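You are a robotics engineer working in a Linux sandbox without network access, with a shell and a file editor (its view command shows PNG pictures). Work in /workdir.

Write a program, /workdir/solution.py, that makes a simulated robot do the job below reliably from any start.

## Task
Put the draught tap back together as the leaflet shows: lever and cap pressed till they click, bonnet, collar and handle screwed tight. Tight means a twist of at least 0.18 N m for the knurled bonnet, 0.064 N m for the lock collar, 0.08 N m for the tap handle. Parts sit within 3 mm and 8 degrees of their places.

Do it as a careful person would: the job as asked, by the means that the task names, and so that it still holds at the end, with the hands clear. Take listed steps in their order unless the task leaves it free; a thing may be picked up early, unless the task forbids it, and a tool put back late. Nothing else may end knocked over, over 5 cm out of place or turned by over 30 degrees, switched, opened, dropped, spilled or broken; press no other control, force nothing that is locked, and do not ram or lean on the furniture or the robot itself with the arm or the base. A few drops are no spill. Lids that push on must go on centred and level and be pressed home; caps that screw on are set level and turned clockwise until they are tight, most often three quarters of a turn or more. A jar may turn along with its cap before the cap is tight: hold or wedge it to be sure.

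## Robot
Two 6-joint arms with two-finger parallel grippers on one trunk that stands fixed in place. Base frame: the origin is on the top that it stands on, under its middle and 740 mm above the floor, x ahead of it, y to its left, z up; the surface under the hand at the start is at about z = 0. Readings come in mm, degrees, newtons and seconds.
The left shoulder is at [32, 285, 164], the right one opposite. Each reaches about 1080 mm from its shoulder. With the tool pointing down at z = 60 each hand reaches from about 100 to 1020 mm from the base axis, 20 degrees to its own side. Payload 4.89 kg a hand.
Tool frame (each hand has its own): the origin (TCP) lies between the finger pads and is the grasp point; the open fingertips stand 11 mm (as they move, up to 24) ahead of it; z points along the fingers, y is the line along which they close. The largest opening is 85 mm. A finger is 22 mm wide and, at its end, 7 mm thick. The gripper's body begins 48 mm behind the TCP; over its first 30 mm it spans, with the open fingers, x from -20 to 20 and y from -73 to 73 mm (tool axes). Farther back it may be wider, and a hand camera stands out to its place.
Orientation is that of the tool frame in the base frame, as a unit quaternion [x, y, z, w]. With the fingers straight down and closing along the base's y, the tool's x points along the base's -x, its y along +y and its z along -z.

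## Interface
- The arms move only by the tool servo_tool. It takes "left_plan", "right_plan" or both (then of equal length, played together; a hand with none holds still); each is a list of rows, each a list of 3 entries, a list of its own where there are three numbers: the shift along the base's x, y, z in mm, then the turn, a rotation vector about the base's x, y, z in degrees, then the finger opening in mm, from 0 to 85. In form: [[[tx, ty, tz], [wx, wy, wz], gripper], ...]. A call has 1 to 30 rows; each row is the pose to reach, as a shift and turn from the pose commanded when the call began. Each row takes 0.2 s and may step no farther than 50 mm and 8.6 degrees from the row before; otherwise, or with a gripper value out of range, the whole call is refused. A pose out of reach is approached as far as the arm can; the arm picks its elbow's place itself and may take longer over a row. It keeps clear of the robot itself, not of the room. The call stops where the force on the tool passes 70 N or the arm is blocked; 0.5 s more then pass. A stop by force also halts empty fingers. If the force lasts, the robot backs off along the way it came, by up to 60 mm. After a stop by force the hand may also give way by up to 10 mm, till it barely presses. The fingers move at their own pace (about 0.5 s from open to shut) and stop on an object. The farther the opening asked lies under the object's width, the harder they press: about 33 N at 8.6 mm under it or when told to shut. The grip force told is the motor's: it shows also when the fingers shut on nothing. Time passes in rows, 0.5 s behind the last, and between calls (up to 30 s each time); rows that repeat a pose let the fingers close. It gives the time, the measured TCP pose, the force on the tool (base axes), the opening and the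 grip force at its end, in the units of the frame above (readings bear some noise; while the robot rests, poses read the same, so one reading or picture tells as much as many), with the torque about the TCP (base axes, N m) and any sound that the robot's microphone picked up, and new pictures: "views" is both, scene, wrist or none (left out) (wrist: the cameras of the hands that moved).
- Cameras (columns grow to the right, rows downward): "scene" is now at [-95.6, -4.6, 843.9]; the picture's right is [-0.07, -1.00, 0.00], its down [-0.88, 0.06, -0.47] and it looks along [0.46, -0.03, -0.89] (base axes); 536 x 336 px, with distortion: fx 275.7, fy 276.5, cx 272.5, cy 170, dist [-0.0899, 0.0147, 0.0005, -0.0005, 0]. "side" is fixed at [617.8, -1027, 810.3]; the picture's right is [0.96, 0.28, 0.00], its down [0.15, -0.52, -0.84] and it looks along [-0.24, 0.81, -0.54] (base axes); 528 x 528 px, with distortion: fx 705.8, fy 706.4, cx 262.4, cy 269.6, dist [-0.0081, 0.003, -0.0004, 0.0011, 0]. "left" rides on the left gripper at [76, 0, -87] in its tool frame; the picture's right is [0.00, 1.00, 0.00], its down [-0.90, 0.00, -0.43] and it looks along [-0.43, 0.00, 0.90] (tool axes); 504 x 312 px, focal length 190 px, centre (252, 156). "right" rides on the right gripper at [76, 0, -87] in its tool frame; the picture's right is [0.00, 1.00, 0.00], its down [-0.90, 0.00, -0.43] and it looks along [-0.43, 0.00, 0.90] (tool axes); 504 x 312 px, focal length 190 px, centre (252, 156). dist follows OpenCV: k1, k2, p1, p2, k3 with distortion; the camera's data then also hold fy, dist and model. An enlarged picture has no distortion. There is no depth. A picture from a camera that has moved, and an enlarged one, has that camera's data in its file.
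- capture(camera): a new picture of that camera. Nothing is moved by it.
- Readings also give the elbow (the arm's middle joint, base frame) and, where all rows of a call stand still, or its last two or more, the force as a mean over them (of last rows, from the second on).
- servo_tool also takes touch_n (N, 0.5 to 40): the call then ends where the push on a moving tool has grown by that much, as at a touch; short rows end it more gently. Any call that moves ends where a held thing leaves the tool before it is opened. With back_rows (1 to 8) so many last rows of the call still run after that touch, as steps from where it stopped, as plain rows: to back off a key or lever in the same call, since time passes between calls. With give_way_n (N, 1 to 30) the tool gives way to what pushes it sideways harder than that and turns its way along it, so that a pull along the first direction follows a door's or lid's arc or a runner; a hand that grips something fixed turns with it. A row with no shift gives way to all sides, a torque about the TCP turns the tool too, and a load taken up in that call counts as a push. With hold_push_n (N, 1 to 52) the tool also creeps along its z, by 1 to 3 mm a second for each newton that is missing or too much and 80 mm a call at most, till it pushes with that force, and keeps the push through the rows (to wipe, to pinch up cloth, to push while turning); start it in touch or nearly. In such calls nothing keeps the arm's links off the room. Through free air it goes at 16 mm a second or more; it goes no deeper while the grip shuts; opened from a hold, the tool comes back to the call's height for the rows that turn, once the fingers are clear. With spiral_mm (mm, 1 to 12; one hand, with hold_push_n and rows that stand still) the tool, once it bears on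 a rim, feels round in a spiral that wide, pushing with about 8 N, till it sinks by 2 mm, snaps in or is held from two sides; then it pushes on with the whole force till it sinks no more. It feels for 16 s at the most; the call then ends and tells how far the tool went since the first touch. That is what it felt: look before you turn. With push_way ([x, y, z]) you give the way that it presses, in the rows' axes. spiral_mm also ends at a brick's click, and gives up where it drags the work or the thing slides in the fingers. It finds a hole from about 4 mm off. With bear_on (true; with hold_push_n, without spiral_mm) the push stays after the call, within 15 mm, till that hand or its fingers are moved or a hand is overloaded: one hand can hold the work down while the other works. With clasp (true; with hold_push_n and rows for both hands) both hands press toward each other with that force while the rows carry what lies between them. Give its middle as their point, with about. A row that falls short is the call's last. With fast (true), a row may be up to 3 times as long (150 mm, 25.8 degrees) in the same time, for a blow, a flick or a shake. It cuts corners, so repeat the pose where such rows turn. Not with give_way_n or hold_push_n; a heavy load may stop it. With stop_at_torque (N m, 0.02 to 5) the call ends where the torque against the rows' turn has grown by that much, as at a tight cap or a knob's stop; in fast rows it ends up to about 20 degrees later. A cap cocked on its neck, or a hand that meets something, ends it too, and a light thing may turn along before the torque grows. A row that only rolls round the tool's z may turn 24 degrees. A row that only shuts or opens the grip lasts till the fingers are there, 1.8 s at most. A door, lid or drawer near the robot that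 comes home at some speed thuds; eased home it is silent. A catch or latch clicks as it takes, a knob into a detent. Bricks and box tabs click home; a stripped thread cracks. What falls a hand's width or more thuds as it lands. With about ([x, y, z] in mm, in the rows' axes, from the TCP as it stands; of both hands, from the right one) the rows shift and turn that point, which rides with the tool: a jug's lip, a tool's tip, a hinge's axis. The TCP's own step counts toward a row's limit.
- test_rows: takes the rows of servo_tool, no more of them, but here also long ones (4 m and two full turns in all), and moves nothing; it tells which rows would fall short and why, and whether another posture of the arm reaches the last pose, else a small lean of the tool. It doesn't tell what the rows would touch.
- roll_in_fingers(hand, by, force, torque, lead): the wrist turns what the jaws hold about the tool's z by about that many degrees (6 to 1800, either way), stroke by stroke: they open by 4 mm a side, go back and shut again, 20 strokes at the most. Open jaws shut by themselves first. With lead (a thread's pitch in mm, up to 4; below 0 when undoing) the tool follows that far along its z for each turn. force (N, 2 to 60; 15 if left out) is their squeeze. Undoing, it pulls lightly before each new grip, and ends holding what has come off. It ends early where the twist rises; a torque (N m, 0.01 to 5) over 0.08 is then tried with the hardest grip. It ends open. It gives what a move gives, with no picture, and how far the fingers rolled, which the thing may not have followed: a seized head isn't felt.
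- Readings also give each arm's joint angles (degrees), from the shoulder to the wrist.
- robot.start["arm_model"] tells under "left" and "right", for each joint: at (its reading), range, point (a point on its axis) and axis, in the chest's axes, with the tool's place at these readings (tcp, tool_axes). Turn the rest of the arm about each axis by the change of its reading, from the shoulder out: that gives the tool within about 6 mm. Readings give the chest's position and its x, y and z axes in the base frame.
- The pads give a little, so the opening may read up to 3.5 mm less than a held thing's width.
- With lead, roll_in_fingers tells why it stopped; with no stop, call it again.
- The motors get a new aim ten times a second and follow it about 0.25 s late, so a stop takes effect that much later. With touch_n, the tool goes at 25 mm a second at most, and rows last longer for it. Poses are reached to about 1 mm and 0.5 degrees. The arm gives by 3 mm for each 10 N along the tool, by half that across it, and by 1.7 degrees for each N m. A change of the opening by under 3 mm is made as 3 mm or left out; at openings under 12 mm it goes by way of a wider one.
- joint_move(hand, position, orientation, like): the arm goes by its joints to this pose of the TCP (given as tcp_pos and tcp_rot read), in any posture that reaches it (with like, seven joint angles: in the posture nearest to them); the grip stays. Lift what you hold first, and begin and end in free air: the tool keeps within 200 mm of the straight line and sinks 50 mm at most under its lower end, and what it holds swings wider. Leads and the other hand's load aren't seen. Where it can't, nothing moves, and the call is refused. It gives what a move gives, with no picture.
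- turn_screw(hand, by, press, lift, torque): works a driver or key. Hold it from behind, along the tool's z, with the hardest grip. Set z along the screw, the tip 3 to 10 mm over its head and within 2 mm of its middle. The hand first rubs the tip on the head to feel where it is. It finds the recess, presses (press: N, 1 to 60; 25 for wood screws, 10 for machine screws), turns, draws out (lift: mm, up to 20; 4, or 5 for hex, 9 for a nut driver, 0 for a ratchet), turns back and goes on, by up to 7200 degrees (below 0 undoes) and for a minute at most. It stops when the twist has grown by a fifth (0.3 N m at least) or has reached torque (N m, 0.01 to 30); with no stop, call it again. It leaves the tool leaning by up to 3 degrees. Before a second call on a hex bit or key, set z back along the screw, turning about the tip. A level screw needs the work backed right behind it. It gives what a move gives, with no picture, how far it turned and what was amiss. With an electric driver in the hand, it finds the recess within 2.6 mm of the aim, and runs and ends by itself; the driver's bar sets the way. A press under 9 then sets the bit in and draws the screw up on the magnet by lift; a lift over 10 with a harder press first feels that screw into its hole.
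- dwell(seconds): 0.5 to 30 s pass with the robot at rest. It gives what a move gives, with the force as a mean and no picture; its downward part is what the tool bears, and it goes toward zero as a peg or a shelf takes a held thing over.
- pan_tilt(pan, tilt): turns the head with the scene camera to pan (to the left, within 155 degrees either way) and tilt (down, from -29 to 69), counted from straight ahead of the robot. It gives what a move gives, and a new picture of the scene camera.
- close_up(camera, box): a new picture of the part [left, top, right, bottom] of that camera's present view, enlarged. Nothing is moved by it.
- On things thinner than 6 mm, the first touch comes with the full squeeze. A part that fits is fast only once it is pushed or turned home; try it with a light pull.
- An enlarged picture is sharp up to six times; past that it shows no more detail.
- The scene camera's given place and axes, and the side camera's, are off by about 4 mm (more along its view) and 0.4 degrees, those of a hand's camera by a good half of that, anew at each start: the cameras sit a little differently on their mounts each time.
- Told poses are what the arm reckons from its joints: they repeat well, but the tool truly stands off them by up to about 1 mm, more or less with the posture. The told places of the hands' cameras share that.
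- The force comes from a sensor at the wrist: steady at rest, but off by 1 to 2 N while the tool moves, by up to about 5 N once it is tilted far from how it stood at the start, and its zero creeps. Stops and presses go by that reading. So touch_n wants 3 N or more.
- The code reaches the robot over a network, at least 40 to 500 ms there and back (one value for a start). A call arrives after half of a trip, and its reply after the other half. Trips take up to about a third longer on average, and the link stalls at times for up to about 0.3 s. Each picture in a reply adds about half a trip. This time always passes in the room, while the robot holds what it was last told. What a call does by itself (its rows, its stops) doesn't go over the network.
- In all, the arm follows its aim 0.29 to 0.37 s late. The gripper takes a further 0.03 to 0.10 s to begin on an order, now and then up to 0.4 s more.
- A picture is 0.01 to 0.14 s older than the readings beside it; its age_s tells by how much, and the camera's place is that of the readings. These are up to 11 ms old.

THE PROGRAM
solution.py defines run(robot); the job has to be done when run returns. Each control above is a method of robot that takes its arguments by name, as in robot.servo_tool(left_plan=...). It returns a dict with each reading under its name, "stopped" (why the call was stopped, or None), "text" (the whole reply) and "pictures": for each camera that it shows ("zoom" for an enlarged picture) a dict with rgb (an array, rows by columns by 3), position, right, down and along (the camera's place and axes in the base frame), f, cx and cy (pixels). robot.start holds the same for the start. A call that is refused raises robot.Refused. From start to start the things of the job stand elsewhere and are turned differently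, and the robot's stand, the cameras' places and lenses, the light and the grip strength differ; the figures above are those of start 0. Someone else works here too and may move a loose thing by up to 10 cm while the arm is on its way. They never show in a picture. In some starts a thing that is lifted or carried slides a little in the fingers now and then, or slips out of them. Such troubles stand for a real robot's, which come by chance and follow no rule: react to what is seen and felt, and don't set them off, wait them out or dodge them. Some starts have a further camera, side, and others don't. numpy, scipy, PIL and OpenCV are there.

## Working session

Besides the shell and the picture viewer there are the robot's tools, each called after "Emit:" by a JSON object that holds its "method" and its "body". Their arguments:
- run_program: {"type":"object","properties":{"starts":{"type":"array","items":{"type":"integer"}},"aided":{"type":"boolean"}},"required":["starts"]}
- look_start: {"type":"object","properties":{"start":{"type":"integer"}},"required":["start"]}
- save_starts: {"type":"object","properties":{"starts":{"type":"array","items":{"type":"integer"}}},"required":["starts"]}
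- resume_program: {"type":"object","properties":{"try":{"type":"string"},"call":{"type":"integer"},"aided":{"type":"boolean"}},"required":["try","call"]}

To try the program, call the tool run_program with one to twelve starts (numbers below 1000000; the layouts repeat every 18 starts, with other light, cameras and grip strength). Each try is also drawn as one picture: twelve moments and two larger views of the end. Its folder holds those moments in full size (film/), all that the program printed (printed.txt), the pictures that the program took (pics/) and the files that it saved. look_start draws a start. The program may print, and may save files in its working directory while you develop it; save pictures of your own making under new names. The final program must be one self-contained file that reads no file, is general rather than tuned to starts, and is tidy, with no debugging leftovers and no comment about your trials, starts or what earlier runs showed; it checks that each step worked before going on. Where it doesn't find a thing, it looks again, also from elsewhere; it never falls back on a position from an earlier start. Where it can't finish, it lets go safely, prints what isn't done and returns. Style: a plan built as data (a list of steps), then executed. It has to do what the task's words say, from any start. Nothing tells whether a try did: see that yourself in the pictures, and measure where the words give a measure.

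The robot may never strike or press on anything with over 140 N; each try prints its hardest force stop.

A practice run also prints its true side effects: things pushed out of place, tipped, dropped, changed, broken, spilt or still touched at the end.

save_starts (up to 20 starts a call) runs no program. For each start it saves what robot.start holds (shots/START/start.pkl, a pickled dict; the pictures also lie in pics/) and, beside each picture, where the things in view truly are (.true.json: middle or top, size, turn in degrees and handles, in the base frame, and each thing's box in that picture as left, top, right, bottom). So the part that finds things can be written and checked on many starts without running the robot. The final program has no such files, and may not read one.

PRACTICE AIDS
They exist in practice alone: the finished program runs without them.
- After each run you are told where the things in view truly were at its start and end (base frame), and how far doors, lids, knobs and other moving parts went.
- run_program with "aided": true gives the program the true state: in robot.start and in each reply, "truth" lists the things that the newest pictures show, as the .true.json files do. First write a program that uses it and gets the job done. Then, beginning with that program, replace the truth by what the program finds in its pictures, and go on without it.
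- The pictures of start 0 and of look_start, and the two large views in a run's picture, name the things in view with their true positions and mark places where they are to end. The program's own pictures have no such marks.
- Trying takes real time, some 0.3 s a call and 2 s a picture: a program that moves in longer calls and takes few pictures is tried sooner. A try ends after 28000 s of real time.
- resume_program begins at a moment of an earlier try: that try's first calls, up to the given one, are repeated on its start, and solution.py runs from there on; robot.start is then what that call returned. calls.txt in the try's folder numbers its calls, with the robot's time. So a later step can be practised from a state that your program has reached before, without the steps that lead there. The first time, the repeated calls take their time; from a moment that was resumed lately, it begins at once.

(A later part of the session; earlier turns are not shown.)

```bash
cd /workdir && cat src/c_map.py src/d_things.py
```

```text
# ---------------------------------------------------------------- mapping the table

def tints(pixels, ground):
    """Which pixels have which tint, given the colour of the table."""
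    r, g, b = np.moveaxis(pixels + np.float32(4), -1, 0)
    light, grey = (r + g + b) / (np.sum(ground) + 12), np.maximum(r, b) < 1.4 * np.minimum(r, b)
    yellow = np.where(light > 1.4, np.minimum(r, g) > 1.25 * b, (r > 1.7 * b) & (g > 1.4 * b) & (r > g))
    return {'blue': (b > 1.7 * r) & (b > 1.25 * g), 'yellow': yellow, 'red': r > 1.8 * g,
            'white': grey & ~yellow & (light > 1.1), 'black': grey & (light < .65)}


@dataclass
class Blob:
    """Something small that stands out from the table."""
    spot: np.ndarray
    yaw: float
    length: float
    width: float
    cut: bool
    tints: dict

    def at(self, point):
        """Whether it lies at a point."""
        return np.hypot(*(point - self.spot)[:2]) < 10 + min(self.length, 50) / 2

    def solid(self):
        if self.spot[2] > 40:
            return Solid(self.spot * [1, 1, 0] + 53 * UP, (0, 0, 53), 14)
        return Solid(self.spot, ((self.length - self.width) / 2, 0, 9), self.width / 2, turn(z=self.yaw))

    def likeness(self, part):
        """How much it looks like a part, by tint and size; cut says that some of it may be hidden."""
        t = self.tints
        chrome = 1 - t['blue'] - t['yellow'] - t['red'] - 5 * max(0, t['white'] - .55, t['black'] - .6)
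        off = (np.array([self.length, self.width]) - part.looks) / (.3 * np.array(part.looks) + 3)
        off = np.maximum(off, 0) if self.cut else off
        return t.get(part.tint, chrome) / (1 + off @ off) * (.5 if self.cut and self.length < .7 * part.looks[0] else 1)


class Map:
    """Views from one eye, laid flat on the table with one cell for each mm."""
    CORNER, SIZE = np.array([-120., -620.]), (880, 1240)

    def __init__(self, views):
        self.view = views[0]
        cells = np.dstack([*np.indices(self.SIZE) + self.CORNER[:, None, None], np.zeros(self.SIZE)])
        self.rgb, self.seen = np.zeros((*self.SIZE, 3), np.uint8), np.zeros(self.SIZE, bool)
        for view in views:
            seen = view.sees(cells)
            self.rgb[seen] = view.sample(cells)[seen]
            self.seen |= seen
        r, g, b = np.log(cv2.GaussianBlur(self.rgb.astype(np.float32), (0, 0), 1.2) + 12).transpose(2, 0, 1)
        green, warm = g - (r + b) / 2, r - b
        table = self.seen & (green > .07)
        off = np.hypot((green - np.median(green[table])) / .12, (warm - np.median(warm[table])) / .4)
        self.foreign, self.ground = np.clip(2.5 * off - 1, 0, 1) * self.seen, np.median(self.rgb[table], axis=0)
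        self.far = np.percentile(np.nonzero(table)[0], 99.5) + self.CORNER[0]

    def cells(self, points):
        return self.view.onto(points, 0 * UP)[..., :2] - self.CORNER

    def bare(self, point):
        """Whether the bare table shows all round a point."""
        row, col = np.maximum(self.cells(point).astype(int), 12)
        box = np.s_[row - 12:row + 12, col - 12:col + 12]
        return self.seen[box].sum() == 24 * 24 and self.foreign[box].mean() < .05

    def cover(self, solids, shape=SIZE, offset=0, scale=1):
        """The cells that solids hide from the eye."""
        mask = np.zeros(shape, np.uint8)
        for solid in solids:
            corners = solid.corners()
            corners[:, 2] = np.minimum(corners[:, 2], self.view.eye[2] - 60)
            hull = cv2.convexHull(((self.cells(corners) + offset)[:, ::-1] * 4 / scale).astype(np.int32))
            cv2.fillConvexPoly(mask, hull, 1, shift=2)
        return mask

    def parting(self, model, yaws, reach, taken, origin, near, scale):
        """The score, yaw and place, near an origin, at which a model's outline best parts a thing from the table."""
        foreign = np.where(self.seen, self.foreign, .5).astype(np.float32)
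        foreign = cv2.resize(foreign, None, fx=1 / scale, fy=1 / scale, interpolation=cv2.INTER_AREA)
        spots = np.dstack(np.indices(foreign.shape)) * scale + self.CORNER + (scale - 1) / 2
        allowed = np.linalg.norm(spots - origin[:2], axis=2) < near
        allowed &= self.cover(taken, foreign.shape, scale=scale) == 0
        n, band, tries = np.array(reach) // scale, np.ones((7, 7), np.uint8), []
        for yaw in yaws:
            solids = [solid.placed(origin, yaw) for solid in model]
            mask = self.cover(solids, tuple(2 * n + 1), n * scale - self.cells(origin), scale)
            inner, outer = mask - cv2.erode(mask, band), cv2.dilate(mask, band) - mask
            kernel = (inner / inner.sum() - outer / outer.sum()).astype(np.float32)
            score = cv2.filter2D(foreign, -1, kernel, borderType=cv2.BORDER_REPLICATE) * allowed
            tries.append((score.max(), yaw, np.r_[spots[np.unravel_index(score.argmax(), score.shape)], 0]))
        return max(tries, key=lambda one: one[0])

    def find(self, model, yaws, reach, taken):
        """The place and yaw of a model: the best of three rough guesses, each looked into closely."""
        middle, guessed, fits = np.r_[self.CORNER + np.array(self.SIZE) / 2, 0], [], []
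        for _ in range(3):
            _, yaw, place = self.parting(model, yaws, reach, taken + guessed, middle, np.inf, 4)
            guessed.append(Solid(place, (0, 0, 1), 70))
            fits.append(self.parting(model, yaw + np.arange(-10, 11), reach, taken, place, 25, 2))
        score, yaw, place = max(fits, key=lambda one: one[0])
        return (place, yaw) if score > .5 else None

    def blobs(self, printed, plain):
        """The small things in view: none on the printed solids, and only coloured ones on the plain solids."""
        grow = np.ones((11, 11), np.uint8)
        blind = cv2.dilate(self.cover(printed) | ~self.seen, grow) > 0
        covered = blind | (cv2.dilate(self.cover(plain), grow) > 0)
        colours = tints(self.rgb, self.ground)
        coloured = (colours['blue'] | colours['yellow'] | colours['red']) & ~blind
        mask = ((self.foreign > .85) & ~covered | coloured).astype(np.uint8)
        mask = cv2.morphologyEx(mask, cv2.MORPH_CLOSE, grow[:3, :3])
        _, labels, stats, middles = cv2.connectedComponentsWithStats(mask)
        found = []
        for i, (col, row, w, h, area) in enumerate(stats):
            box = np.s_[max(0, row - 9):row + h + 9, max(0, col - 9):col + w + 9]
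            own, table = labels[box] == i, (self.foreign[box] < .5) & self.seen[box]
            if i == 0 or not 50 < area < 5000 or not table.any():
                continue
            _, sides, angle = cv2.minAreaRect(np.argwhere(own).astype(np.float32))
            ground = np.median(self.rgb[box][table], axis=0)
            shares = {tint: pixels.mean() for tint, pixels in tints(self.rgb[box][own], ground).items()}
            spot = self.view.onto(np.r_[middles[i][::-1] + self.CORNER, 0], UP * (64 if shares['red'] > .5 else 9))
            cut = cv2.dilate(covered[box].astype(np.uint8), grow[:3, :3])[own].any()
            if max(sides) < (200 if shares['red'] > .5 else 80):
                found.append(Blob(spot, angle + 90 * (sides[1] > sides[0]), max(sides), min(sides), cut, shares))
        return found


# ---------------------------------------------------------------- the things

@dataclass
class Part:
    """A loose part: how it looks, how it is held and where it sits on the tap."""
    name: str
    shape: Shape
    tint: str           # '' for chrome
    looks: tuple        # length and width from afar
    width: float        # between the fingers
    bite: float         # how far from its base the fingertips take it
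    rest: float         # its base over the neck's rim when it has been set on
    home: float         # the same when it is home
    tight: float = 0.   # the twist that counts as tight
    lies: float = 90.   # the slant of its axis when it lies on its side
    stands: bool = True  # whether it can stand on its base
    sided: bool = True  # whether it shows which way up it is
    leeway: float = 4.5  # how far over its rest it may stay when it has been set on

    @property
    def middle(self):
        return self.shape.height / 2

    def span(self, axis):
        """Its width between the fingers, given its axis in the tool's frame."""
        return self.shape.height if abs(axis[1]) > .7 else self.width

    def lowest(self, axis):
        """The height of its lowest point over its base."""
        r, h = self.shape.p.T
        return (h * axis[2] - r * np.hypot(*axis[:2])).min()

    def resting(self, spot, lean, yaw=0.):
        """Its pose when it rests on a spot with its axis at this slant."""
        axis = turn(z=yaw) @ turn(y=lean) @ UP
        return Pose(spot - self.middle * axis * [1, 1, 0] - self.lowest(axis) * UP, axis)

    def balls(self, pose):
        """Balls (x, y, z, radius) that stand for it."""
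        heights = np.linspace(4, self.shape.height - 4, int(self.shape.height / 12) + 1)
        ring = [(self.shape.radius - 4) * turn(z=a)[0, :2] @ across(pose.axis) for a in range(0, 360, 60)]
        return np.array([[*pose.at(h) + out, 5] for h in heights for out in ring])


def washer(bore, radius):
    """A ring that looks the same either way up."""
    return Shape([(bore + .8, 0), (radius - .8, 0), (radius, .8), (radius, 8.2),
                  (radius - .8, 9), (bore + .8, 9), (bore, 8.2), (bore, .8)])


BALL_AT, BALL_RADIUS = 11.6, 7.5
BALL = [(BALL_RADIUS * np.cos(a), BALL_AT + BALL_RADIUS * np.sin(a)) for a in np.radians(np.linspace(-54, 41, 7))]
SEAT_BORE = Shape([(0, 0), (5.2, 0), (5.2, 6), (0, 6)])
NECK = Shape([(0, -22), (12, -22), (12, -.8), (11.4, 0), (10.05, 0), (9.2, -1.5), (9.2, -20), (0, -20)], faint=[1, 2])
SEAT = Part('ball seat', Shape([(6, 0), (8.7, 0), (8.7, 9), (7.5, 9), (5.2, 6), (5.2, .8)]),
            'white', (20, 18), width=17, bite=4, rest=-4, home=-20, leeway=2.3)
LEVER = Part('ball lever', Shape([(0, 0), (3.3, 0), (4.4, 1.2), *BALL, (4.4, 16.6), (4.4, 30.2), (4.1, 37.6), (3.1, 39),
                                  (3.1, 46.5), (2.3, 48), (0, 48)]),
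             '', (46, 10), width=8.6, bite=36.3, rest=-7, home=-20, lies=97, stands=False)
CUP = Part('bearing cup', washer(4.8, 8.7),
           'blue', (22, 20), width=17, bite=4.5, rest=-3, home=-3, sided=False)
BONNET = Part('bonnet', Shape([(13.2, 0), (15, 0), (15, 12), (14, 15.8), (10.5, 17.6), (5.7, 18), (5.7, 14.7),
                               (12.4, 14.7), (12.4, .8)]),
              '', (28, 27), width=30, bite=2, rest=-2.5, home=-9.4, tight=.18)
COLLAR = Part('lock collar', washer(4.7, 10),
              'yellow', (24, 21), width=20, bite=2, rest=16.8, home=10.9, tight=.064, sided=False)
HANDLE = Part('handle', Shape([(0, 0), (7.6, 0), (7.7, 12), (8.5, 35), (10.4, 60), (11.7, 80), (11.6, 87.8),
                               (4.8, 87.8), (4.8, 95), (3.8, 96), (0, 96)]),
              'red', (80, 30), width=23, bite=55, rest=27.2, home=19.5, tight=.08, lies=87.5)
CAP = Part('cap', Shape([(0, 9), (5.1, 9), (5.1, .8), (5.9, 0), (11.1, 0), (11.9, .8), (11.9, 13.6), (10.7, 15.2),
                         (6.6, 18.2), (0, 18.7)]),
           'black', (22, 20), width=24, bite=4, rest=109.5, home=108.2)

RIM = 119.3     # the neck's rim over the table
PITCH = 1.5     # of all three threads
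TAP = [Solid((23.5, 0, 4), (52.5, 54, 4)), Solid((49.5, 0, 55), (4, 29, 55)), Solid((10, 0, 87), (35, 15, 15)),
       Solid((-34, 0, 75), (4, 0, 22), 7), Solid((0, 0, RIM - 10), (0, 0, 10), 12)]
BOARD = [Solid((0, 0, 5), (70, 35, 5)), Solid((-35, 0, 18), (0, 0, 9), 12), Solid((35, 0, 18), (0, 0, 9), 12)]
LEAFLET = [Solid((96, 0, 133), (166, 212, 5), axes=turn(y=-54))]
MAST = [Solid((0, 0, 50), (0, 0, 50), 50), Solid((-5, 0, 120), (65, 26, 18)),
        Solid((-25, 0, 270), (0, 0, 150), 20, turn(y=-8))]
TRUNK = [Solid(s.middle, s.half, s.radius + 12, s.axes) for s in MAST]
TRUNK += [Solid((40, y, 90), (0, 0, 90), 75) for y in (420, -420)]

# Each fixture's solids, the yaws to try for it, and how far it reaches from its origin on a map.
FIXTURES = {'leaflet': (LEAFLET, range(-44, 45, 4), (90, 240)), 'tap': (TAP, range(-40, 41, 10), (130, 130)),
            'board': (BOARD, range(0, 180, 6), (130, 130))}


class Room:
    """What is known to stand on the table."""

    def __init__(self):
        self.places, self.blobs, self.stack, self.avoided, self.level, self.far = {}, [], [], [], 0., 0.

    def fixture(self, *names):
        known = [name for name in names if name in self.places]
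        return [solid.placed(*self.places[name]) for name in known for solid in FIXTURES[name][0]]

    def bulk(self):
        """The big things, with room to spare round the light leaflet; behind the table there is a wall."""
        wall = [Solid((self.far + 490, 0, 1000), (500, 2000, 1000))] if self.far else []
        leaflet = [Solid(solid.middle, solid.half + 4, axes=solid.axes) for solid in self.fixture('leaflet')]
        return MAST + self.fixture('tap', 'board') + leaflet + self.stack + wall

    def solids(self, but=None):
        """Everything that could be in the way, except the small thing at one spot."""
        return self.bulk() + [blob.solid() for blob in self.blobs if but is None or not blob.at(but)]

    def floor(self, spot):
        """The spot of the table, the board or the tap's plate that is under a point."""
        spot = spot * [1, 1, 0]
        plates = [self.fixture(name)[0] for name in ('tap', 'board') if name in self.places]
        raised = [2 * plate.half[2] for plate in plates if plate.distance(spot + UP) < 0]
        return spot + UP * (self.level + max(raised, default=0))

    def settle(self, part, pose):
        """The pose of rest that is nearest to a pose that was seen."""
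        lean = next((rest for rest in (0, part.lies, 180) if abs(rest - slant(pose.axis)) < 8), slant(pose.axis))
        foot, middle = pose.base[2] + part.lowest(pose.axis), pose.at(part.middle)
        reach = np.hypot(*pose.axis[:2]) * part.middle + 4
        floors = [self.floor(middle + reach * turn(z=a)[0])[2] for a in range(0, 360, 30)]
        floor = min(floors, key=lambda z: abs(z - foot))
        return part.resting(np.r_[middle[:2], np.clip(foot, floor - .6, floor + .6)], lean, bearing(pose.axis))

    def in_sight(self, eye, point, solids):
        line = point + np.outer(np.arange(14, np.linalg.norm(eye - point), 6), unit(eye - point))
        return min(solid.distance(line).min() for solid in solids) > 9

    def take_in(self, chart):
        """Adds the fixtures that a map shows for the first time, and renews the small things that it covers."""
        self.far = max(self.far, chart.far)
        for name, (model, yaws, reach) in FIXTURES.items():
            place = name not in self.places and chart.find(model, yaws, reach, self.bulk())
            if place:
                self.places[name] = place
        printed, plain = TRUNK + self.fixture('leaflet') + self.stack, self.fixture('tap', 'board')
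        fresh = chart.blobs(printed, plain)
        self.blobs = fresh + [old for old in self.blobs
                              if not chart.bare(old.spot) and not any(new.at(old.spot) for new in fresh)]

    def note(self, part, pose):
        """Puts a part that was seen closely in the place of what was known there."""
        middle, lying = pose.at(part.middle), abs(pose.axis[2]) < .7
        size = (part.shape.height if lying else 2 * part.shape.radius), 2 * part.shape.radius
        shares = {tint: float(tint == part.tint) for tint in ('blue', 'yellow', 'red', 'white', 'black')}
        self.blobs = [blob for blob in self.blobs if not (blob.at(middle) or part is HANDLE and blob.tints['red'] > .5)]
        self.blobs.append(Blob(middle, bearing(pose.axis), max(size), min(size), False, shares))

    def avoid(self, point):
        """Marks a spot as a poor one for putting things down."""
        self.avoided.append(Solid(point * [1, 1, 0], (0, 0, 20), 40))

    def align(self, neck):
        """Shifts all that is known so that the tap's neck is where it was measured."""
        by, self.level = (neck - self.places['tap'][0]) * [1, 1, 0], neck[2] - RIM
        self.places = {name: (origin + by, yaw) for name, (origin, yaw) in self.places.items()}
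        for blob in self.blobs:
            blob.spot = blob.spot + by
```

```bash
cd /workdir && cat src/e_hand.py src/f_sight.py
```

```text
# ---------------------------------------------------------------- the hands

class Mishap(Exception):
    """A step did not come off."""


class Miss(Mishap):
    """A hand did not get to a place, or did not get the part there."""


class Slip(Mishap):
    """The held part has left the fingers."""


class DeadEnd(Mishap):
    """Trying again would not help."""


def aim(yaw, pitch=0.):
    """The tool pointing down; a pitch over 0 leans it so that its camera rises."""
    return turn(z=yaw) @ turn(y=pitch) @ np.diag([-1., 1., -1.])


def fingertip(opening):
    """How far the fingertips stand ahead of the TCP."""
    return np.interp(opening, [17, 30, 40, 50, 60, 85], [24, 23.2, 22.3, 20.9, 18.7, 10.6])


def hand_balls(opening):
    """Balls (x, y, z, radius) that stand for the hand in its own frame, with more to spare farther back."""
    y, tip = opening / 2, fingertip(min(opening, 40))
    finger = [(x, y + 3.5, tip - z, 3.5) for x in (-7.5, 0, 7.5) for z in (3.5, 9, 16, 24, 32)]
    finger += [(x, y + 7, tip - z, 6.5) for x in (-3, 3) for z in (12, 20, 28)]
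    finger += [(x, y + out, tip - z, r) for x in (-6, 6) for out, z, r in ((9, 48, 14), (21, 53, 14), (27, 72, 16))]
    finger += [(0, 52, -70, 23), (0, 22, -72, 25)]
    body = [(0, 0, -125, 46), (0, 0, -165, 48), (0, 0, -200, 55), (-42, 0, -99, 26), (80, 0, -98, 28)]
    return np.array([(x, side * y, z, r) for x, y, z, r in finger for side in (1, -1)] + body, float)


class Hand:
    """One arm with its gripper and camera; pos and rot are the pose that it was last sent to."""
    FLANGE, KNUCKLE, OFFSET, UPPER, FORE = 242, 100, 134, 425, 392

    def __init__(self, robot, name, room):
        self.robot, self.name, self.room, self.reply = robot, name, room, robot.start
        self.side = 1 if name == 'left' else -1
        self.shoulder = np.add(robot.start['arm_model'][name]['point'][0], robot.start['chest position'])
        self.pos, self.rot = self.start = self.measured()
        self.lens = robot.start['pictures'][name]
        self.camera = (self.lens['position'] - self.pos) @ self.rot
        self.opening, self.mount, self.neck = min(self.read('width'), 85), np.zeros(6), None
        self.part = self.held = None
        self.heard, self.back, self.care = '', [], {}
        self.parked = self.shoulder * [1, 1, 0] + [390, -20 * self.side, 400]
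        links, _ = self.links(self.parked[None], aim(0)[None])
        self.other_arm = [(a * [1, -1, 1], b * [1, -1, 1], radius + 25) for a, b, radius in links]

    @property
    def gap(self):
        """How far apart the fingers are."""
        return self.part.span(self.held.axis) if self.part else self.opening

    @property
    def load(self):
        """Balls that stand for what the hand holds."""
        return self.part.balls(self.held) if self.part else None

    def read(self, what):
        return np.array(self.reply[f'{self.name}_{what}'], float)

    def measured(self):
        return self.read('tcp_pos'), Rot.from_quat(self.read('tcp_rot')).as_matrix()

    def heading(self, pos, rot):
        """The bearing of the arm's plane."""
        r = pos - self.FLANGE * rot[..., 2] - self.shoulder
        aside = np.arcsin(self.OFFSET / np.maximum(np.hypot(r[..., 0], r[..., 1]), self.OFFSET))
        return np.degrees(np.arctan2(r[..., 1], r[..., 0]) + self.side * aside)

    def yaw(self, pos, rot):
        """The tool's yaw, counted the way round that the wrist can turn."""
        heading = self.heading(pos, rot)
        return heading + (bearing(rot[:, 1]) - 90 - heading + 180) % 360 - 180

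    def links(self, pos, rot):
        """The arm's links (ends and radius) from foot to wrist at each pose, and whether it reaches that pose."""
        heading = np.radians(self.heading(pos, rot))
        out = np.c_[np.cos(heading), np.sin(heading), 0 * heading]
        left, shoulder = np.cross(UP, out), np.broadcast_to(self.shoulder, out.shape)
        link, aside = np.cross(rot[..., 2], left), self.side * self.OFFSET * left
        wrist = pos - self.FLANGE * rot[..., 2]
        knuckle = wrist - self.KNUCKLE * unit(link)
        cuff = knuckle + aside
        span, ahead = np.linalg.norm(cuff - shoulder, axis=1), unit(cuff - shoulder)
        along = (span ** 2 + self.UPPER ** 2 - self.FORE ** 2) / (2 * span)
        elbow = shoulder + ahead * along[:, None]
        elbow += np.cross(ahead, left) * np.sqrt(np.maximum(self.UPPER ** 2 - along ** 2, 0))[:, None]
        reached = (span > 140) & (span < self.UPPER + self.FORE - 20) & (((wrist - shoulder) * out).sum(1) > 60)
        reached &= (np.linalg.norm(link, axis=1) > .5) & ((rot[..., 0] * unit(link)).sum(1) < np.cos(np.radians(12)))
        return [(shoulder * [1, 1, 0], shoulder, 95), (shoulder, shoulder - aside, 90),
                (shoulder - aside, elbow - aside, 69), (elbow, cuff, 45), (cuff, knuckle, 50),
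                (knuckle, wrist, 50)], reached

    def clearance(self, poses, opening, solids, load=None):
        """The free room round the arm, the hand and its load at each pose; far below 0 where it is out of reach."""
        pos, rot = (np.array(a) for a in zip(*poses))
        links, reached = self.links(pos, rot)
        own = hand_balls(opening)
        arm = np.stack([a + t * (b - a) for a, b, _ in links[3:] for t in (.5, .75, 1)], 1)
        balls = np.concatenate([pos[:, None] + own[:, :3] @ rot.transpose(0, 2, 1), arm], 1)
        radii = np.r_[own[:, 3], [60, 60, 72], [72] * 6]
        room = (balls[..., 2] - radii)[:, radii > 7].min(1) + 6
        for some, near in ((np.s_[-18:], self.other_arm), (np.s_[-6:], links[:3]), (np.s_[-18:-9], links[:4])):
            for a, b, radius in near:
                ray, step = balls[:, some] - a[:, None], (b - a)[:, None]
                t = np.clip((ray * step).sum(2) / (step * step).sum(2), 0, 1)
                apart = np.linalg.norm(ray - t[..., None] * step, axis=2) - radii[some]
                room = np.minimum(room, apart.min(1) - radius)
        if load is not None:
            balls = np.concatenate([balls, pos[:, None] + load[:, :3] @ rot.transpose(0, 2, 1)], 1)
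            radii = np.r_[radii, load[:, 3]]
        for solid in solids:
            room = np.minimum(room, (solid.distance(balls) - radii).min(1))
        return np.where(reached, room, -99)

    def shafts(self, goals, opening, solids, load):
        """For each goal (pos, rot, short), the least free room on the way down to pos + short and on to pos."""
        marks = (0, 0), (.35, 0), (.7, 0), (1, 0), (1, 15), (1, 38), (1, 70), (1, 110)
        poses = [(pos + share * short + UP * up, rot) for pos, rot, short in goals for share, up in marks]
        return self.clearance(poses, opening, solids, load).reshape(len(goals), -1).min(1)

    def rows(self, poses):
        """Poses as a plan of shifts and turns from the present one."""
        rows, last = [], np.zeros(3)
        for pos, rot in poses:
            w = Rot.from_matrix(rot @ self.rot.T).as_rotvec(degrees=True)
            last = min((w + more * unit(w) for more in (0, -360, 360)), key=lambda v: np.linalg.norm(v - last))
            rows.append([(pos - self.pos).tolist(), last.tolist(), float(self.opening)])
        return {f'{self.name}_plan': rows}

    def play(self, poses, **how):
        """Moves through poses, one to a row; tells whether the move was stopped."""
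        try:
            self.reply = self.robot.servo_tool(**self.rows(poses), **how)
        except self.robot.Refused as refusal:
            raise Mishap(f'a move was refused ({refusal})')
        self.pos, self.rot = poses[-1]
        self.heard += ''.join(line for line in self.reply['text'].splitlines() if line.startswith('heard'))
        stopped = bool(self.reply['stopped']) or 'out of reach' in self.reply['text']
        if stopped or 'hold_push_n' in how:
            self.pos, self.rot = self.measured()
        if self.part and self.read('width') < self.gap / 2:
            self.part = self.held = None
            raise Slip('it slipped out of the fingers')
        return stopped

    def steps(self, poses, stride):
        """The way through poses in rows that are short enough."""
        rows = []
        for (p0, r0), (p1, r1) in zip([(self.pos, self.rot), *poses], poses):
            w = Rot.from_matrix(r1 @ r0.T).as_rotvec(degrees=True)
            n = int(max(np.linalg.norm(p1 - p0) / stride, np.linalg.norm(w) / 8.2)) + 1
            rows += [(p0 + (p1 - p0) * t, turn(*w * t) @ r0) for t in np.arange(1, n + 1) / n]
        return rows

    def go(self, poses, stride=45, **how):
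        """Follows a way and lets the arm settle at its end; tells whether it was stopped."""
        rows = self.steps(poses, stride)
        rows += rows[-1:]
        chunks = np.array_split(np.arange(len(rows)), (len(rows) + 19) // 20)
        return any(self.play([rows[i] for i in chunk], **how) for chunk in chunks)

    def shift(self, by, stride=45, **how):
        return self.go([(self.pos + by, self.rot)], stride, **how)

    def fingers(self, opening):
        self.opening = opening
        self.play([(self.pos, self.rot)])

    def arc(self, pos, rot, height):
        """Poses from over the tool to over a goal, swinging round the arm's base at one height."""
        ends, foot = [(self.pos, self.rot), (pos, rot)], self.shoulder * [1, 1, 0]
        polar = np.array([(np.hypot(*(p - foot)[:2]), bearing(p - foot), self.yaw(p, r)) for p, r in ends])
        first, last = (turn(z=-yaw) @ r for (_, r), yaw in zip(ends, polar[:, 2]))
        lean = Rot.from_matrix(last @ first.T).as_rotvec(degrees=True)
        length, angle = np.hypot(*(pos - self.pos)[:2]), abs(polar[1, 2] - polar[0, 2]) + np.linalg.norm(lean)
        n = int(max(length / 38, angle / 8)) + 1
        poses = []
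        for t in np.linspace(0, 1, n + 1):
            far, swing, yaw = polar[0] + t * (polar[1] - polar[0])
            poses.append((foot + turn(z=swing) @ [far, 0, height], turn(z=yaw) @ turn(*lean * t) @ first))
        return poses

    def route(self, pos, rot, then=()):
        """The lowest clear way to a pose, straight up, across and straight down; None if there is none."""
        solids, refusals = self.room.solids(), 0
        for height in np.arange(max(self.pos[2], pos[2]), 460, 25):
            arc = self.arc(pos, rot, height)
            room, to_itself = (self.clearance(arc, self.gap, things, self.load) for things in (solids, []))
            if (room > np.clip(np.minimum(to_itself, min(room[0], room[-1])) - 2, 3, 14)).all():
                check = [*arc[:-1:len(arc) // 12 + 1], arc[-1], (pos, rot), *then]
                if 'fall short' not in self.robot.test_rows(**self.rows(check))['text']:
                    return [*arc, (pos, rot)]
                refusals += 1
                if refusals == 2:
                    return None
        return None

    def follow(self, route):
        """Follows a route: slowly and by touch where its way down is narrow, or if the last one was blocked."""
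        self.back, end = route[-2::-1] or route, route[-1:]
        narrow = self.shafts([(*route[-1], 0)], self.gap, self.room.fixture(*FIXTURES), self.load)[0] < 8
        stopped = narrow and self.go(self.back[::-1], **self.care)
        for poses in (end if narrow else route, end):
            if stopped or self.go(poses, **({'touch_n': 8} if narrow else self.care)):
                break
            off = self.read('tcp_pos') - self.pos
            if np.linalg.norm(off) < 1.5:
                self.pos, self.care = self.pos + .3 * off, {}
                return
            self.pos, self.rot = self.measured()
        self.care = {'touch_n': 15}
        self.room.avoid(end[0][0])
        raise Miss(f'the {self.name} arm was held up on its way')

    def park(self):
        """Moves the hand out of the way; where it is hemmed in, it first goes back the way it came."""
        goal = self.parked, aim(0)
        if np.linalg.norm(self.pos - self.parked) > 20:
            route = self.route(*goal)
            if not route and self.back:
                self.follow(self.back)
            self.follow(route or self.route(*goal) or [*self.arc(*goal, 420), goal])

    def look(self, point, half):
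        """An enlarged picture of what is within half of a point."""
        whole = View(self.lens, self.mount)
        point = self.start[0] + self.start[1] @ ((point - self.pos) @ self.rot)
        right, down = whole.axes[:, 0], unit(np.cross(point - whole.eye, whole.axes[:, 0]))
        uv = whole.project(point + half * np.array([right, -right, down, -down]))
        size = np.array(whole.rgb.shape[1::-1])
        span = size * np.clip((np.ptp(uv, axis=0) / size).max(), 1 / 6, 1)
        corner = np.clip((uv.min(0) + uv.max(0) - span) / 2, 0, size - span)
        box = [int(v) for v in np.round([*corner, *corner + span])]
        return View(self.robot.close_up(camera=self.name, box=box)['pictures']['zoom'], self.mount)


# ---------------------------------------------------------------- telling how a part lies

def tint_shares(view, points):
    """The share of the points at which the picture has each tint."""
    return {tint: some.mean() for tint, some in tints(view.sample(points), np.median(view.rgb, axis=(0, 1))).items()}


def lone_white(view, part, pose):
    """Whether the part is a white one with nothing else white round it."""
    ring = pose.at(part.middle) + (part.shape.radius + 6) * CIRCLE @ across(unit(view.eye - pose.base))
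    return part.tint == 'white' and tint_shares(view, ring[None])['white'] < .1


def tinted(view, part, pose):
    """Whether the picture has the part's tint where the pose puts it; where its face glares, its rim still shows it."""
    ring = part.width / 2 * CIRCLE @ across(pose.axis)
    rings = np.array([pose.at(h * part.shape.height) + out * ring for h, out in ((.6, .8), (.7, .96), (.9, .8))])
    shares = tint_shares(view, rings)
    colour = max(shares['blue'], shares['yellow'], shares['red'])
    plain = {'': colour < .3, 'black': colour + shares['white'] < .35, 'white': shares['white'] > .25 and colour < .12}
    return plain[part.tint] if part.tint in plain else shares[part.tint] > .12


def nearby(part, pose, yaws, leans):
    """The pose of a lying part, turned and tipped a little about its middle."""
    if abs(pose.axis[2]) > .7:
        axis = UP * np.sign(pose.axis[2])
        return [Pose(pose.at(part.middle) - part.middle * axis, axis)]
    axes = [turn(z=bearing(pose.axis) + yaw) @ turn(y=slant(pose.axis) + lean) @ UP for yaw in yaws for lean in leans]
    return [Pose(pose.at(part.middle) - part.middle * axis, axis) for axis in axes]


def pick_out(view, part, spot, reach, favour=0.):
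    """The likeliest pose of a part that rests within reach of a spot, or None; favour lets fainter ones pass."""
    on_end = [part.resting(spot, lean) for lean in (0, 180)]
    lying = [part.resting(spot, part.lies, yaw) for yaw in range(0, 360, 6)]
    fits = []
    for poses in (on_end, lying) if part.stands else (lying,):
        for rough in match(view, part.shape, poses, reach, .7, bold=1)[:5]:
            close = match(view, part.shape, nearby(part, rough, (-4, -2, 0, 2, 4), (0, 16, -16)), 3, .25)[0]
            fit = refine([view], part.shape, close, (2, 2, 4, 1, 1, 3))
            fit.score = (fit.score + close.score) / 2
            sharp = fit.score + favour > (GOOD if lone_white(view, part, fit) else .55)
            bold = match(view, part.shape, [close], 0, .25, bold=2)[0].score + favour > .85
            if (sharp or bold) and tinted(view, part, fit):
                fits.append(fit)
        if any(fit.score > GOOD for fit in fits):
            break

    def merit(fit):
        return fit.score + part.stands * (.03 * fit.axis[2] - .015 * abs(fit.base[2] + part.lowest(fit.axis) - spot[2]))

    return max(fits, default=None, key=merit)


def mistaken(view, part, pose):
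    """Whether a weak fit is really something else: a bright plate's corner, a peg, or a dull part that fits better."""
    if part is SEAT and abs(pose.axis[2]) < .7:
        return pose.score < (.5 if lone_white(view, part, pose) else .58)
    if part is BONNET and pose.score < .25:
        return True
    spot = np.r_[pose.at(part.middle)[:2], pose.base[2] + part.lowest(pose.axis)]
    rivals = (pick_out(view, other, spot, 8) for other in (BONNET, CAP) if other is not part)
    return pose.score < GOOD and any(rival and rival.score > max(GOOD, pose.score + .1) for rival in rivals)


def pin_down(first, second, part, pose, room):
    """A pose from one view, made exact by a second that also tells which end is up; None if it isn't there."""
    poses, on_end = nearby(part, pose, (0,), range(-24, 25, 4)), abs(pose.axis[2]) > .7
    if on_end and part.sided and (part is SEAT or slant(unit(second.eye - pose.base)) > 20):
        poses.append(poses[0].flipped(part.shape.height))

    def merit(fit):
        fine = refine([second], part.shape, fit, (1, 1, 2, .3, .3, 2)).score if on_end and part is SEAT else 0
        return fit.score + fine + .025 * fit.axis[2]

    seen = max(match(second, part.shape, poses, 9, .25), key=merit)
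    middle = meeting([first.eye, second.eye], [pose.at(part.middle), seen.at(part.middle)])
    tilt = .3 if on_end else 3
    fit = Pose(middle - part.middle * seen.axis, seen.axis)
    fit = refine([first, second], part.shape, fit, (2, 2, 2, tilt, tilt, 3))
    fit = match(second, part.shape, [room.settle(part, fit)], 4, .15)[0]
    fit = refine([second], part.shape, fit, (1, 1, .05, .02, .02, 2))
    return fit if fit.score > FAIR else None


def in_fingers(view, part, pose, rot):
    """The pose of a held part, which may have slid or turned between the pads."""
    middle, side = pose.at(part.middle), np.cross(rot[:, 1], pose.axis)
    if part.stands:
        view.veils = [Solid(middle + y * rot[:, 1] * (part.width / 2 + 4), (40, 4.9, 60), axes=rot) for y in (1, -1)]

    def best(angles):
        axes = [turn(*rot[:, 1] * a) @ pose.axis for a in angles]
        seen = match(view, part.shape, [Pose(middle - part.middle * axis, axis) for axis in axes], 12, .2)[0]
        planes = side, unit(view.eye - middle), rot[:, 2]
        middles = [view.onto(seen.at(part.middle), middle, normal) for normal in planes]
        fits = [refine([view], part.shape, Pose(m - part.middle * seen.axis, seen.axis), (1, .3, 1, .3, 1, .3), rot)
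                for m in middles]
        return max(fits, key=lambda fit: fit.score + .03 * (fit is fits[0]))

    fit, turned = best([0]), best(range(-48, 49, 4))
    if turned.score > fit.score + .07:
        fit = turned
    if abs((fit.at(part.middle) - middle) @ side) < 1.6 and fit.axis @ pose.axis > np.cos(np.radians(4)):
        slid = (view.onto(fit.at(part.middle), middle, side) - middle) @ pose.axis
        return Pose(pose.at(slid), pose.axis, fit.score)
    return fit
```

```bash
cd /workdir && sed -n 1,300p src/g_job.py
```

```text
# ---------------------------------------------------------------- the job

TORQUE_NOISE = .02
WOUND = 160         # how far the wrist winds back for a clockwise stroke, and turns on past its middle
HANDLING = 1000     # the cost of having to put a part down and take it anew

# Where a hand's camera looks down, so as to cover all of the table within reach.
SEARCHED = [(170, 290), (170, -290), (120, 0), (20, 150), (20, -150), (400, 280), (400, -280), (280, 0),
            (260, 460), (260, -460), (580, 440), (580, -440)]


@dataclass
class Option:
    """A pose that a hand might go to; it comes straight down to pos + short, and from there straight on."""
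    cost: float
    hand: Hand
    pos: np.ndarray
    rot: np.ndarray
    gap: float
    short: np.ndarray | float = 0.


def lean_in_hand(axis):
    """The pitch of the tool at which a part with this axis in the tool's frame is upright."""
    return np.degrees(np.arctan2(axis[0], -axis[2]))


def handlings(part, axis):
    """How often a part that is held with this axis must be put down before it can be fitted."""
    lean = 90 if abs(axis[1]) > .7 else abs(lean_in_hand(axis))
    return int(lean > 50) if not part.stands else int(np.searchsorted([8, 55, 140], lean))


def grips(part, pose, hands):
    """The ways to take a part, the pads a little above what it rests on; slanting fingers can reach under things."""
    foot, ways = pose.base[2] + part.lowest(pose.axis), []
    over = (part.shape.height - part.bite if pose.axis[2] > .7 else 2 * part.shape.radius) + 12

    def astride(yaws, pitches, high, asides=(0,), extra=0):
        for yaw, pitch, aside in product(yaws, pitches, asides):
            point = pose.at(part.middle) * [1, 1, 0] + UP * (foot + high)
            ahead = 6 * np.sign(pitch) - pitch / 13 + aside
            ways.append((yaw, pitch, point + ahead * turn(z=yaw)[:, 0], extra + 5 * abs(aside)))

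    if abs(pose.axis[2]) > .7:
        astride(range(0, 360, 15), (0,), part.bite, (0, 4, -4, 7, -7))
        pitches = (15, -15, 30, -30, 45, -45) if pose.axis[2] > 0 else (45, -45)
        for raised in (0, 2.3):
            astride(range(0, 360, 15), pitches, raised + (part.bite if part is HANDLE else 1.2), extra=30 * raised)
    else:
        along, pitches = bearing(pose.axis) + np.array([0, 180]), (0, 15, -15, 30, -30, 45, 52) + (-45,) * part.stands
        for yaw, pitch, spare in product(along, pitches, (0, 4, 8, 11) if part.middle > 20 else (0,)):
            point = pose.at(spare + (max(part.bite, 11.5) if abs(pitch) >= 45 else max(part.middle, part.bite - 6)))
            ways.append((yaw, pitch, np.r_[point[:2], max(foot + 1.2, point[2] - part.width / 2)], 5 * spare))
        if not part.stands:
            astride(along + 90, (0,), 2.3, (0, 3, -3, 6, -6))
            astride(along + 90, (15, -15, 24, -24), 2)
            astride(along + 90, (40, -40), 1.2, extra=HANDLING)
        elif part.middle < 20:
            astride(along + 90, (0, 15, -15, 30, -30, 45, -45), 11)
    options = []
    for yaw, pitch, point, extra in ways:
        rot = aim(yaw, pitch)
        span = part.span(pose.axis @ rot)
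        cost = HANDLING * handlings(part, pose.axis @ rot) + abs(pitch) + extra + span
        pos = point - rot @ [-11 * np.sign(pitch), 0, fingertip(span)]
        x, _, z = (pose.at(BALL_AT) - pos) @ rot
        to_ball = np.hypot(max(abs(x) - 11, 0), max(z - fingertip(span), 0))
        if part is not LEVER or span > 2 * BALL_RADIUS or to_ball > BALL_RADIUS:
            entries = [(UP * over, 0)] + [(-65 * rot[:, 2], HANDLING)] * (abs(pitch) > 20 and part is not HANDLE)
            options += [Option(cost + more + 20 * (9 - play), hand, pos, rot, span + play, short)
                        for hand, play, (short, more) in product(hands, (9, 4), entries)]
    return options


class Job:
    """The steps of the job; one hand works at a time while the other is parked."""

    def __init__(self, robot):
        self.robot, self.room = robot, Room()
        self.hands = {name: Hand(robot, name, self.room) for name in ('left', 'right')}
        self.hand, self.top, self.left_at, self.left_way = self.hands['right'], 0., None, 0 * UP

    # ---- getting about

    def rank(self, options, but=None):
        """The options that a hand has room for, cheapest first."""
        solids, ranked = self.room.solids(but), []
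        for hand, gap in dict.fromkeys((option.hand, option.gap) for option in options):
            own = [option for option in options if option.hand is hand and option.gap == gap]
            for option, room in zip(own, hand.shafts([(o.pos, o.rot, o.short) for o in own], gap, solids, hand.load)):
                swing = abs(hand.yaw(option.pos, option.rot) - hand.yaw(hand.pos, hand.rot))
                effort = swing / 20 + 10 * (hand is not self.hand) + np.linalg.norm(option.pos - hand.shoulder) / 10
                squeeze = 8 * max(0, 12 - room) + HANDLING * (2.5 - room) * (room < 1.5)
                if room > -1:
                    ranked.append((option.cost + effort + squeeze, option))
        return [option for _, option in sorted(ranked, key=lambda pair: pair[0])]

    def go_to(self, options, but=None, suits=lambda option: True):
        """Brings a hand to, or just short of, the best option that it has a way to; None if there is none."""
        refused = []
        for option in self.rank(options, but):
            hand = option.hand
            if refused.count(hand) >= 12 or not suits(option):
                continue
            if hand is not self.hand:
                self.hand.park()
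                self.hand = hand
            if not hand.part:
                hand.opening = option.gap
            route = hand.route(option.pos + option.short, option.rot, [(option.pos, option.rot)])
            if route:
                hand.follow(route)
                return option
            refused.append(hand)
        return None

    def look_down(self, point, half, hands=None):
        """A hand camera's picture of what is within half of a point: from above, or aslant if it is hidden there."""
        solids, options = self.room.solids(point), []
        ways = [(.08, 30, 0), (.6, 70, 150)] if half < 60 else [(.08, 30, 0)]
        for yaw, rise, (slope, gap, cost) in product(range(0, 360, 20), (0, 45, 90, 150), ways):
            height, rot = np.clip(3.2 * half, 170, 380) + rise, aim(yaw)
            eye = point + UP * height + rot[:, 0] * max(slope * height, half - .22 * height)
            cost += rise / 3 + 300 * (not self.room.in_sight(eye, point, solids))
            options += [Option(cost, hand, eye - rot @ hand.camera, rot, gap) for hand in hands or self.hands.values()]
        with suppress(Mishap):
            option = self.go_to(options)
            return option and option.hand.look(point, half)

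    # ---- getting to know the table

    def survey(self, pan=0):
        """Maps the table with the head's camera."""
        self.clear_off()
        whole = View(self.robot.pan_tilt(pan=pan, tilt=69)['pictures']['scene'])
        uv = whole.project([(x, y, 0) for x in (-90, 740) for y in (-600, 600)]).clip(0, whole.rgb.shape[1::-1])
        low, span = uv.min(0), np.ptp(uv, axis=0)
        boxes = [np.r_[low + span * corner, low + span * np.add(corner, .53)] for corner in product((0, .47), repeat=2)]
        tiles = [self.robot.close_up(camera='scene', box=[int(v) for v in box])['pictures']['zoom'] for box in boxes]
        self.room.take_in(Map([View(tile) for tile in tiles]))

    def scan(self, spot):
        """Maps a piece of the table with a hand's camera."""
        view = self.look_down(spot * [1, 1, 0], 150)
        if view:
            self.room.take_in(Map([view]))

    def find_tap(self):
        for pan in (0, 25, -25):
            self.survey(pan)
            if len(self.room.places) == len(FIXTURES):
                break
        if 'tap' not in self.room.places:
            raise Mishap('the tap is nowhere to be seen')

    def measure_neck(self, name):
        """Finds the tap's neck as one hand reckons it, and how that hand's camera sits on its mount."""
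        hand, neck = self.hands[name], self.room.places['tap'][0] + UP * RIM

        def sight(view, reach):
            poses = [Pose(neck + unit(view.eye - neck) * d, UP) for d in range(-8, 9, 4)]
            return match(view, NECK, poses, reach, .2)[0]

        def solve(views, fits, leeway):
            def miss(x):
                errors = [(View(view.pic, x[:6]).project(neck + x[6:]) - view.project(fit.base)) / view.f * 150
                          for view, fit in zip(views, fits) if fit.score > FAIR]
                return np.r_[np.ravel(errors) / .1, x / [3, 3, 5, .4, .4, .4, 20, 20, leeway]]
            x = least_squares(miss, np.zeros(9), loss='soft_l1').x
            return x[:6], neck + x[6:]

        for reach in (28, 60):
            view = self.look_down(neck, reach + 14, [hand])
            seen = view and sight(view, reach)
            if seen and seen.score > GOOD:
                break
        else:
            raise Mishap(f"the {name} hand's camera does not show the tap's neck")
        neck, views = view.onto(seen.base, neck), [view]
        for yaw, height in ((-140, 130), (-140, 40), (-45, 40), (45, 40), (140, 40)):
            hand.opening, pos = 40, neck + UP * height
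            hand.follow(self.way(pos, aim(hand.heading(pos, aim(0)) + yaw)))
            views.append(hand.look(neck, 24))
        fits = [refine([view], NECK, sight(view, 9), (3, 3, 3, .1, .1, .1)) for view in views]
        hand.mount, neck = solve(views, fits, 1)

        hand.opening = 0
        hand.go([(neck + UP * (fingertip(0) + 7) + 7 * hand.rot[:, 0], hand.rot)], 4)
        if hand.shift(-12 * UP, .8, touch_n=4):
            neck[2] = hand.pos[2] - fingertip(0)
        hand.shift(20 * UP)
        views = [View(view.pic, hand.mount) for view in views]
        fits = [refine([view], NECK, Pose(neck, UP), (1, 1, 1, .1, .1, .1)) for view in views]
        hand.mount, hand.neck = solve(views, fits, .1)
        if sum(fit.score > FAIR for fit in fits) < 4:
            raise Mishap(f"the {name} hand's pictures of the neck do not agree")
        self.room.align(hand.neck)

    def way(self, pos, rot):
        route = self.hand.route(pos, rot)
        if not route:
            raise Mishap(f'the {self.hand.name} arm has no clear way')
        return route

    # ---- fetching a part

    def spots(self, part):
        """Spots where a part may be, and how far from them; looks about as it runs out of them."""
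        tap, yaw = self.room.places['tap']
        areas = [tap + turn(z=yaw) @ [110, 0, 0], None, *(np.array([x, y, 0.]) for x, y in SEARCHED), None]
        plates = [(self.room.fixture(name)[0].middle, 62) for name in ('board', 'tap') if name in self.room.places]
        plates, tried = [*plates, (tap, 35)], []
        if self.left_at is not None:
            tried.append(self.left_at)
            areas.insert(0, self.left_at)
            yield self.left_at, 28
        while True:
            fresh = [blob for blob in self.room.blobs if all(np.linalg.norm(blob.spot - spot) > 12 for spot in tried)]
            blob = max(fresh, key=lambda b: b.likeness(part), default=None)
            if blob and (blob.likeness(part) > .2 or not areas):
                tried.append(blob.spot)
                areas[:0] = [blob.spot] * bool(areas)
                yield blob.spot, 28
            elif plates and len(areas) <= len(SEARCHED) + len(plates) + 1:
                yield plates.pop(0)
            elif not areas:
                return
            elif areas[0] is None:
                areas.pop(0)
                self.survey()
            else:
                self.scan(areas.pop(0))

    def fetch(self, part):
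        """Finds a part and lifts it; where that fails it looks again, then elsewhere, then all over less strictly."""
        for favour, (spot, reach) in ((favour, area) for favour in (0, .15) for area in self.spots(part)):
            shunned = []
            for _ in range(4):
                floor = self.room.floor(spot)
                view = self.look_down(floor + UP * max(spot[2], 9), reach + max(part.middle, 15))
                if not view:
                    break
                view.hide(self.room.fixture('tap')[1:] + self.room.stack)
                pose = pick_out(view, part, floor, reach, favour)
                if not pose or mistaken(view, part, pose):
                    break
                if pose.axis @ self.left_way < -.5 and (not part.sided or part is SEAT and abs(pose.axis[2]) < .7):
                    pose = pose.flipped(part.shape.height)
                spot, reach = pose.at(part.middle), 28
                self.room.note(part, pose)
                try:
                    return self.take(part, view, pose, shunned)
                except Miss as miss:
                    shunned.append(self.hand.rot)
                    print(f'{part.name}: {miss}; looking again')
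        raise DeadEnd(f'the {part.name} cannot be found within reach')

    def take(self, part, first, pose, shunned):
        """Lifts a part that was seen in a first view, if possible not from a side that is shunned."""
        middle = pose.at(part.middle)
        floor = max(self.room.floor(point)[2] for point in (middle, pose.at(part.bite)))
        rough = part.resting(np.r_[middle[:2], floor], slant(pose.axis), bearing(pose.axis))
        options, solids = grips(part, rough, self.hands.values()), self.room.solids(middle)
        for option in options:
            eye = option.pos + option.short + option.rot @ option.hand.camera
            option.cost += 60 * (not self.room.in_sight(eye, middle, solids))
            option.cost += 300 * sum(option.rot[:, 0] @ rot[:, 0] > .8 for rot in shunned) ** 2

        def comes_out(grip):
            goal, load = (grip.pos + grip.short / 2, grip.rot, grip.short / 2), rough.into(grip.pos, grip.rot)
            return grip.hand.shafts([goal], grip.gap, self.room.fixture('tap')[2:], part.balls(load))[0] > -1.5

        option = self.go_to(options, middle, comes_out)
        if not option:
            raise Miss(f'no hand can get at the {part.name}')
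        hand, short = option.hand, option.short
        exact = pin_down(first, hand.look(middle, 8 + max(part.middle, 14)), part, pose, self.room)
        if not exact:
            raise Miss(f'the {part.name} is no longer as it was seen')
        if exact.axis @ pose.axis < 0 and len(shunned) < 8:
            return self.take(part, first, exact, [*shunned, option.rot])
        goal = option.pos + exact.at(part.middle) - rough.at(part.middle)
        option = min(grips(part, exact, [hand]),
                     key=lambda grip: np.linalg.norm(grip.pos - goal) + 50 * np.linalg.norm(grip.rot - option.rot))
        hand.go([(option.pos + short - 4 * unit(short), option.rot)])
        if hand.go([(option.pos, option.rot)], 3, touch_n=5) and hand.pos[2] > option.pos[2] + 1.5:
            hand.go([(option.pos + short, option.rot)])
            raise Miss(f'the fingers met something on their way down to the {part.name}')
        # Wide fingers reach out as they shut: their full squeeze has to wait till the part is off the table.
        span = part.span(exact.axis @ option.rot)
        hand.fingers(span - 3 if span > 40 else 0)
        held, width = exact.into(*hand.measured()), hand.read('width')
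        if not -3.6 < width - span < 2.5:
            hand.fingers(option.gap)
            hand.shift(short)
            raise Miss(f'the fingers closed to {width:.0f} mm, not on the {part.name}')
        axis = held.axis if abs(held.axis[1]) > .7 else unit(held.axis * [1, 0, 1])
        hand.part, hand.held = part, Pose(held.at(part.middle) * [1, 0, 1] - part.middle * axis, axis)
        self.room.blobs = [blob for blob in self.room.blobs if not blob.at(middle)]
```

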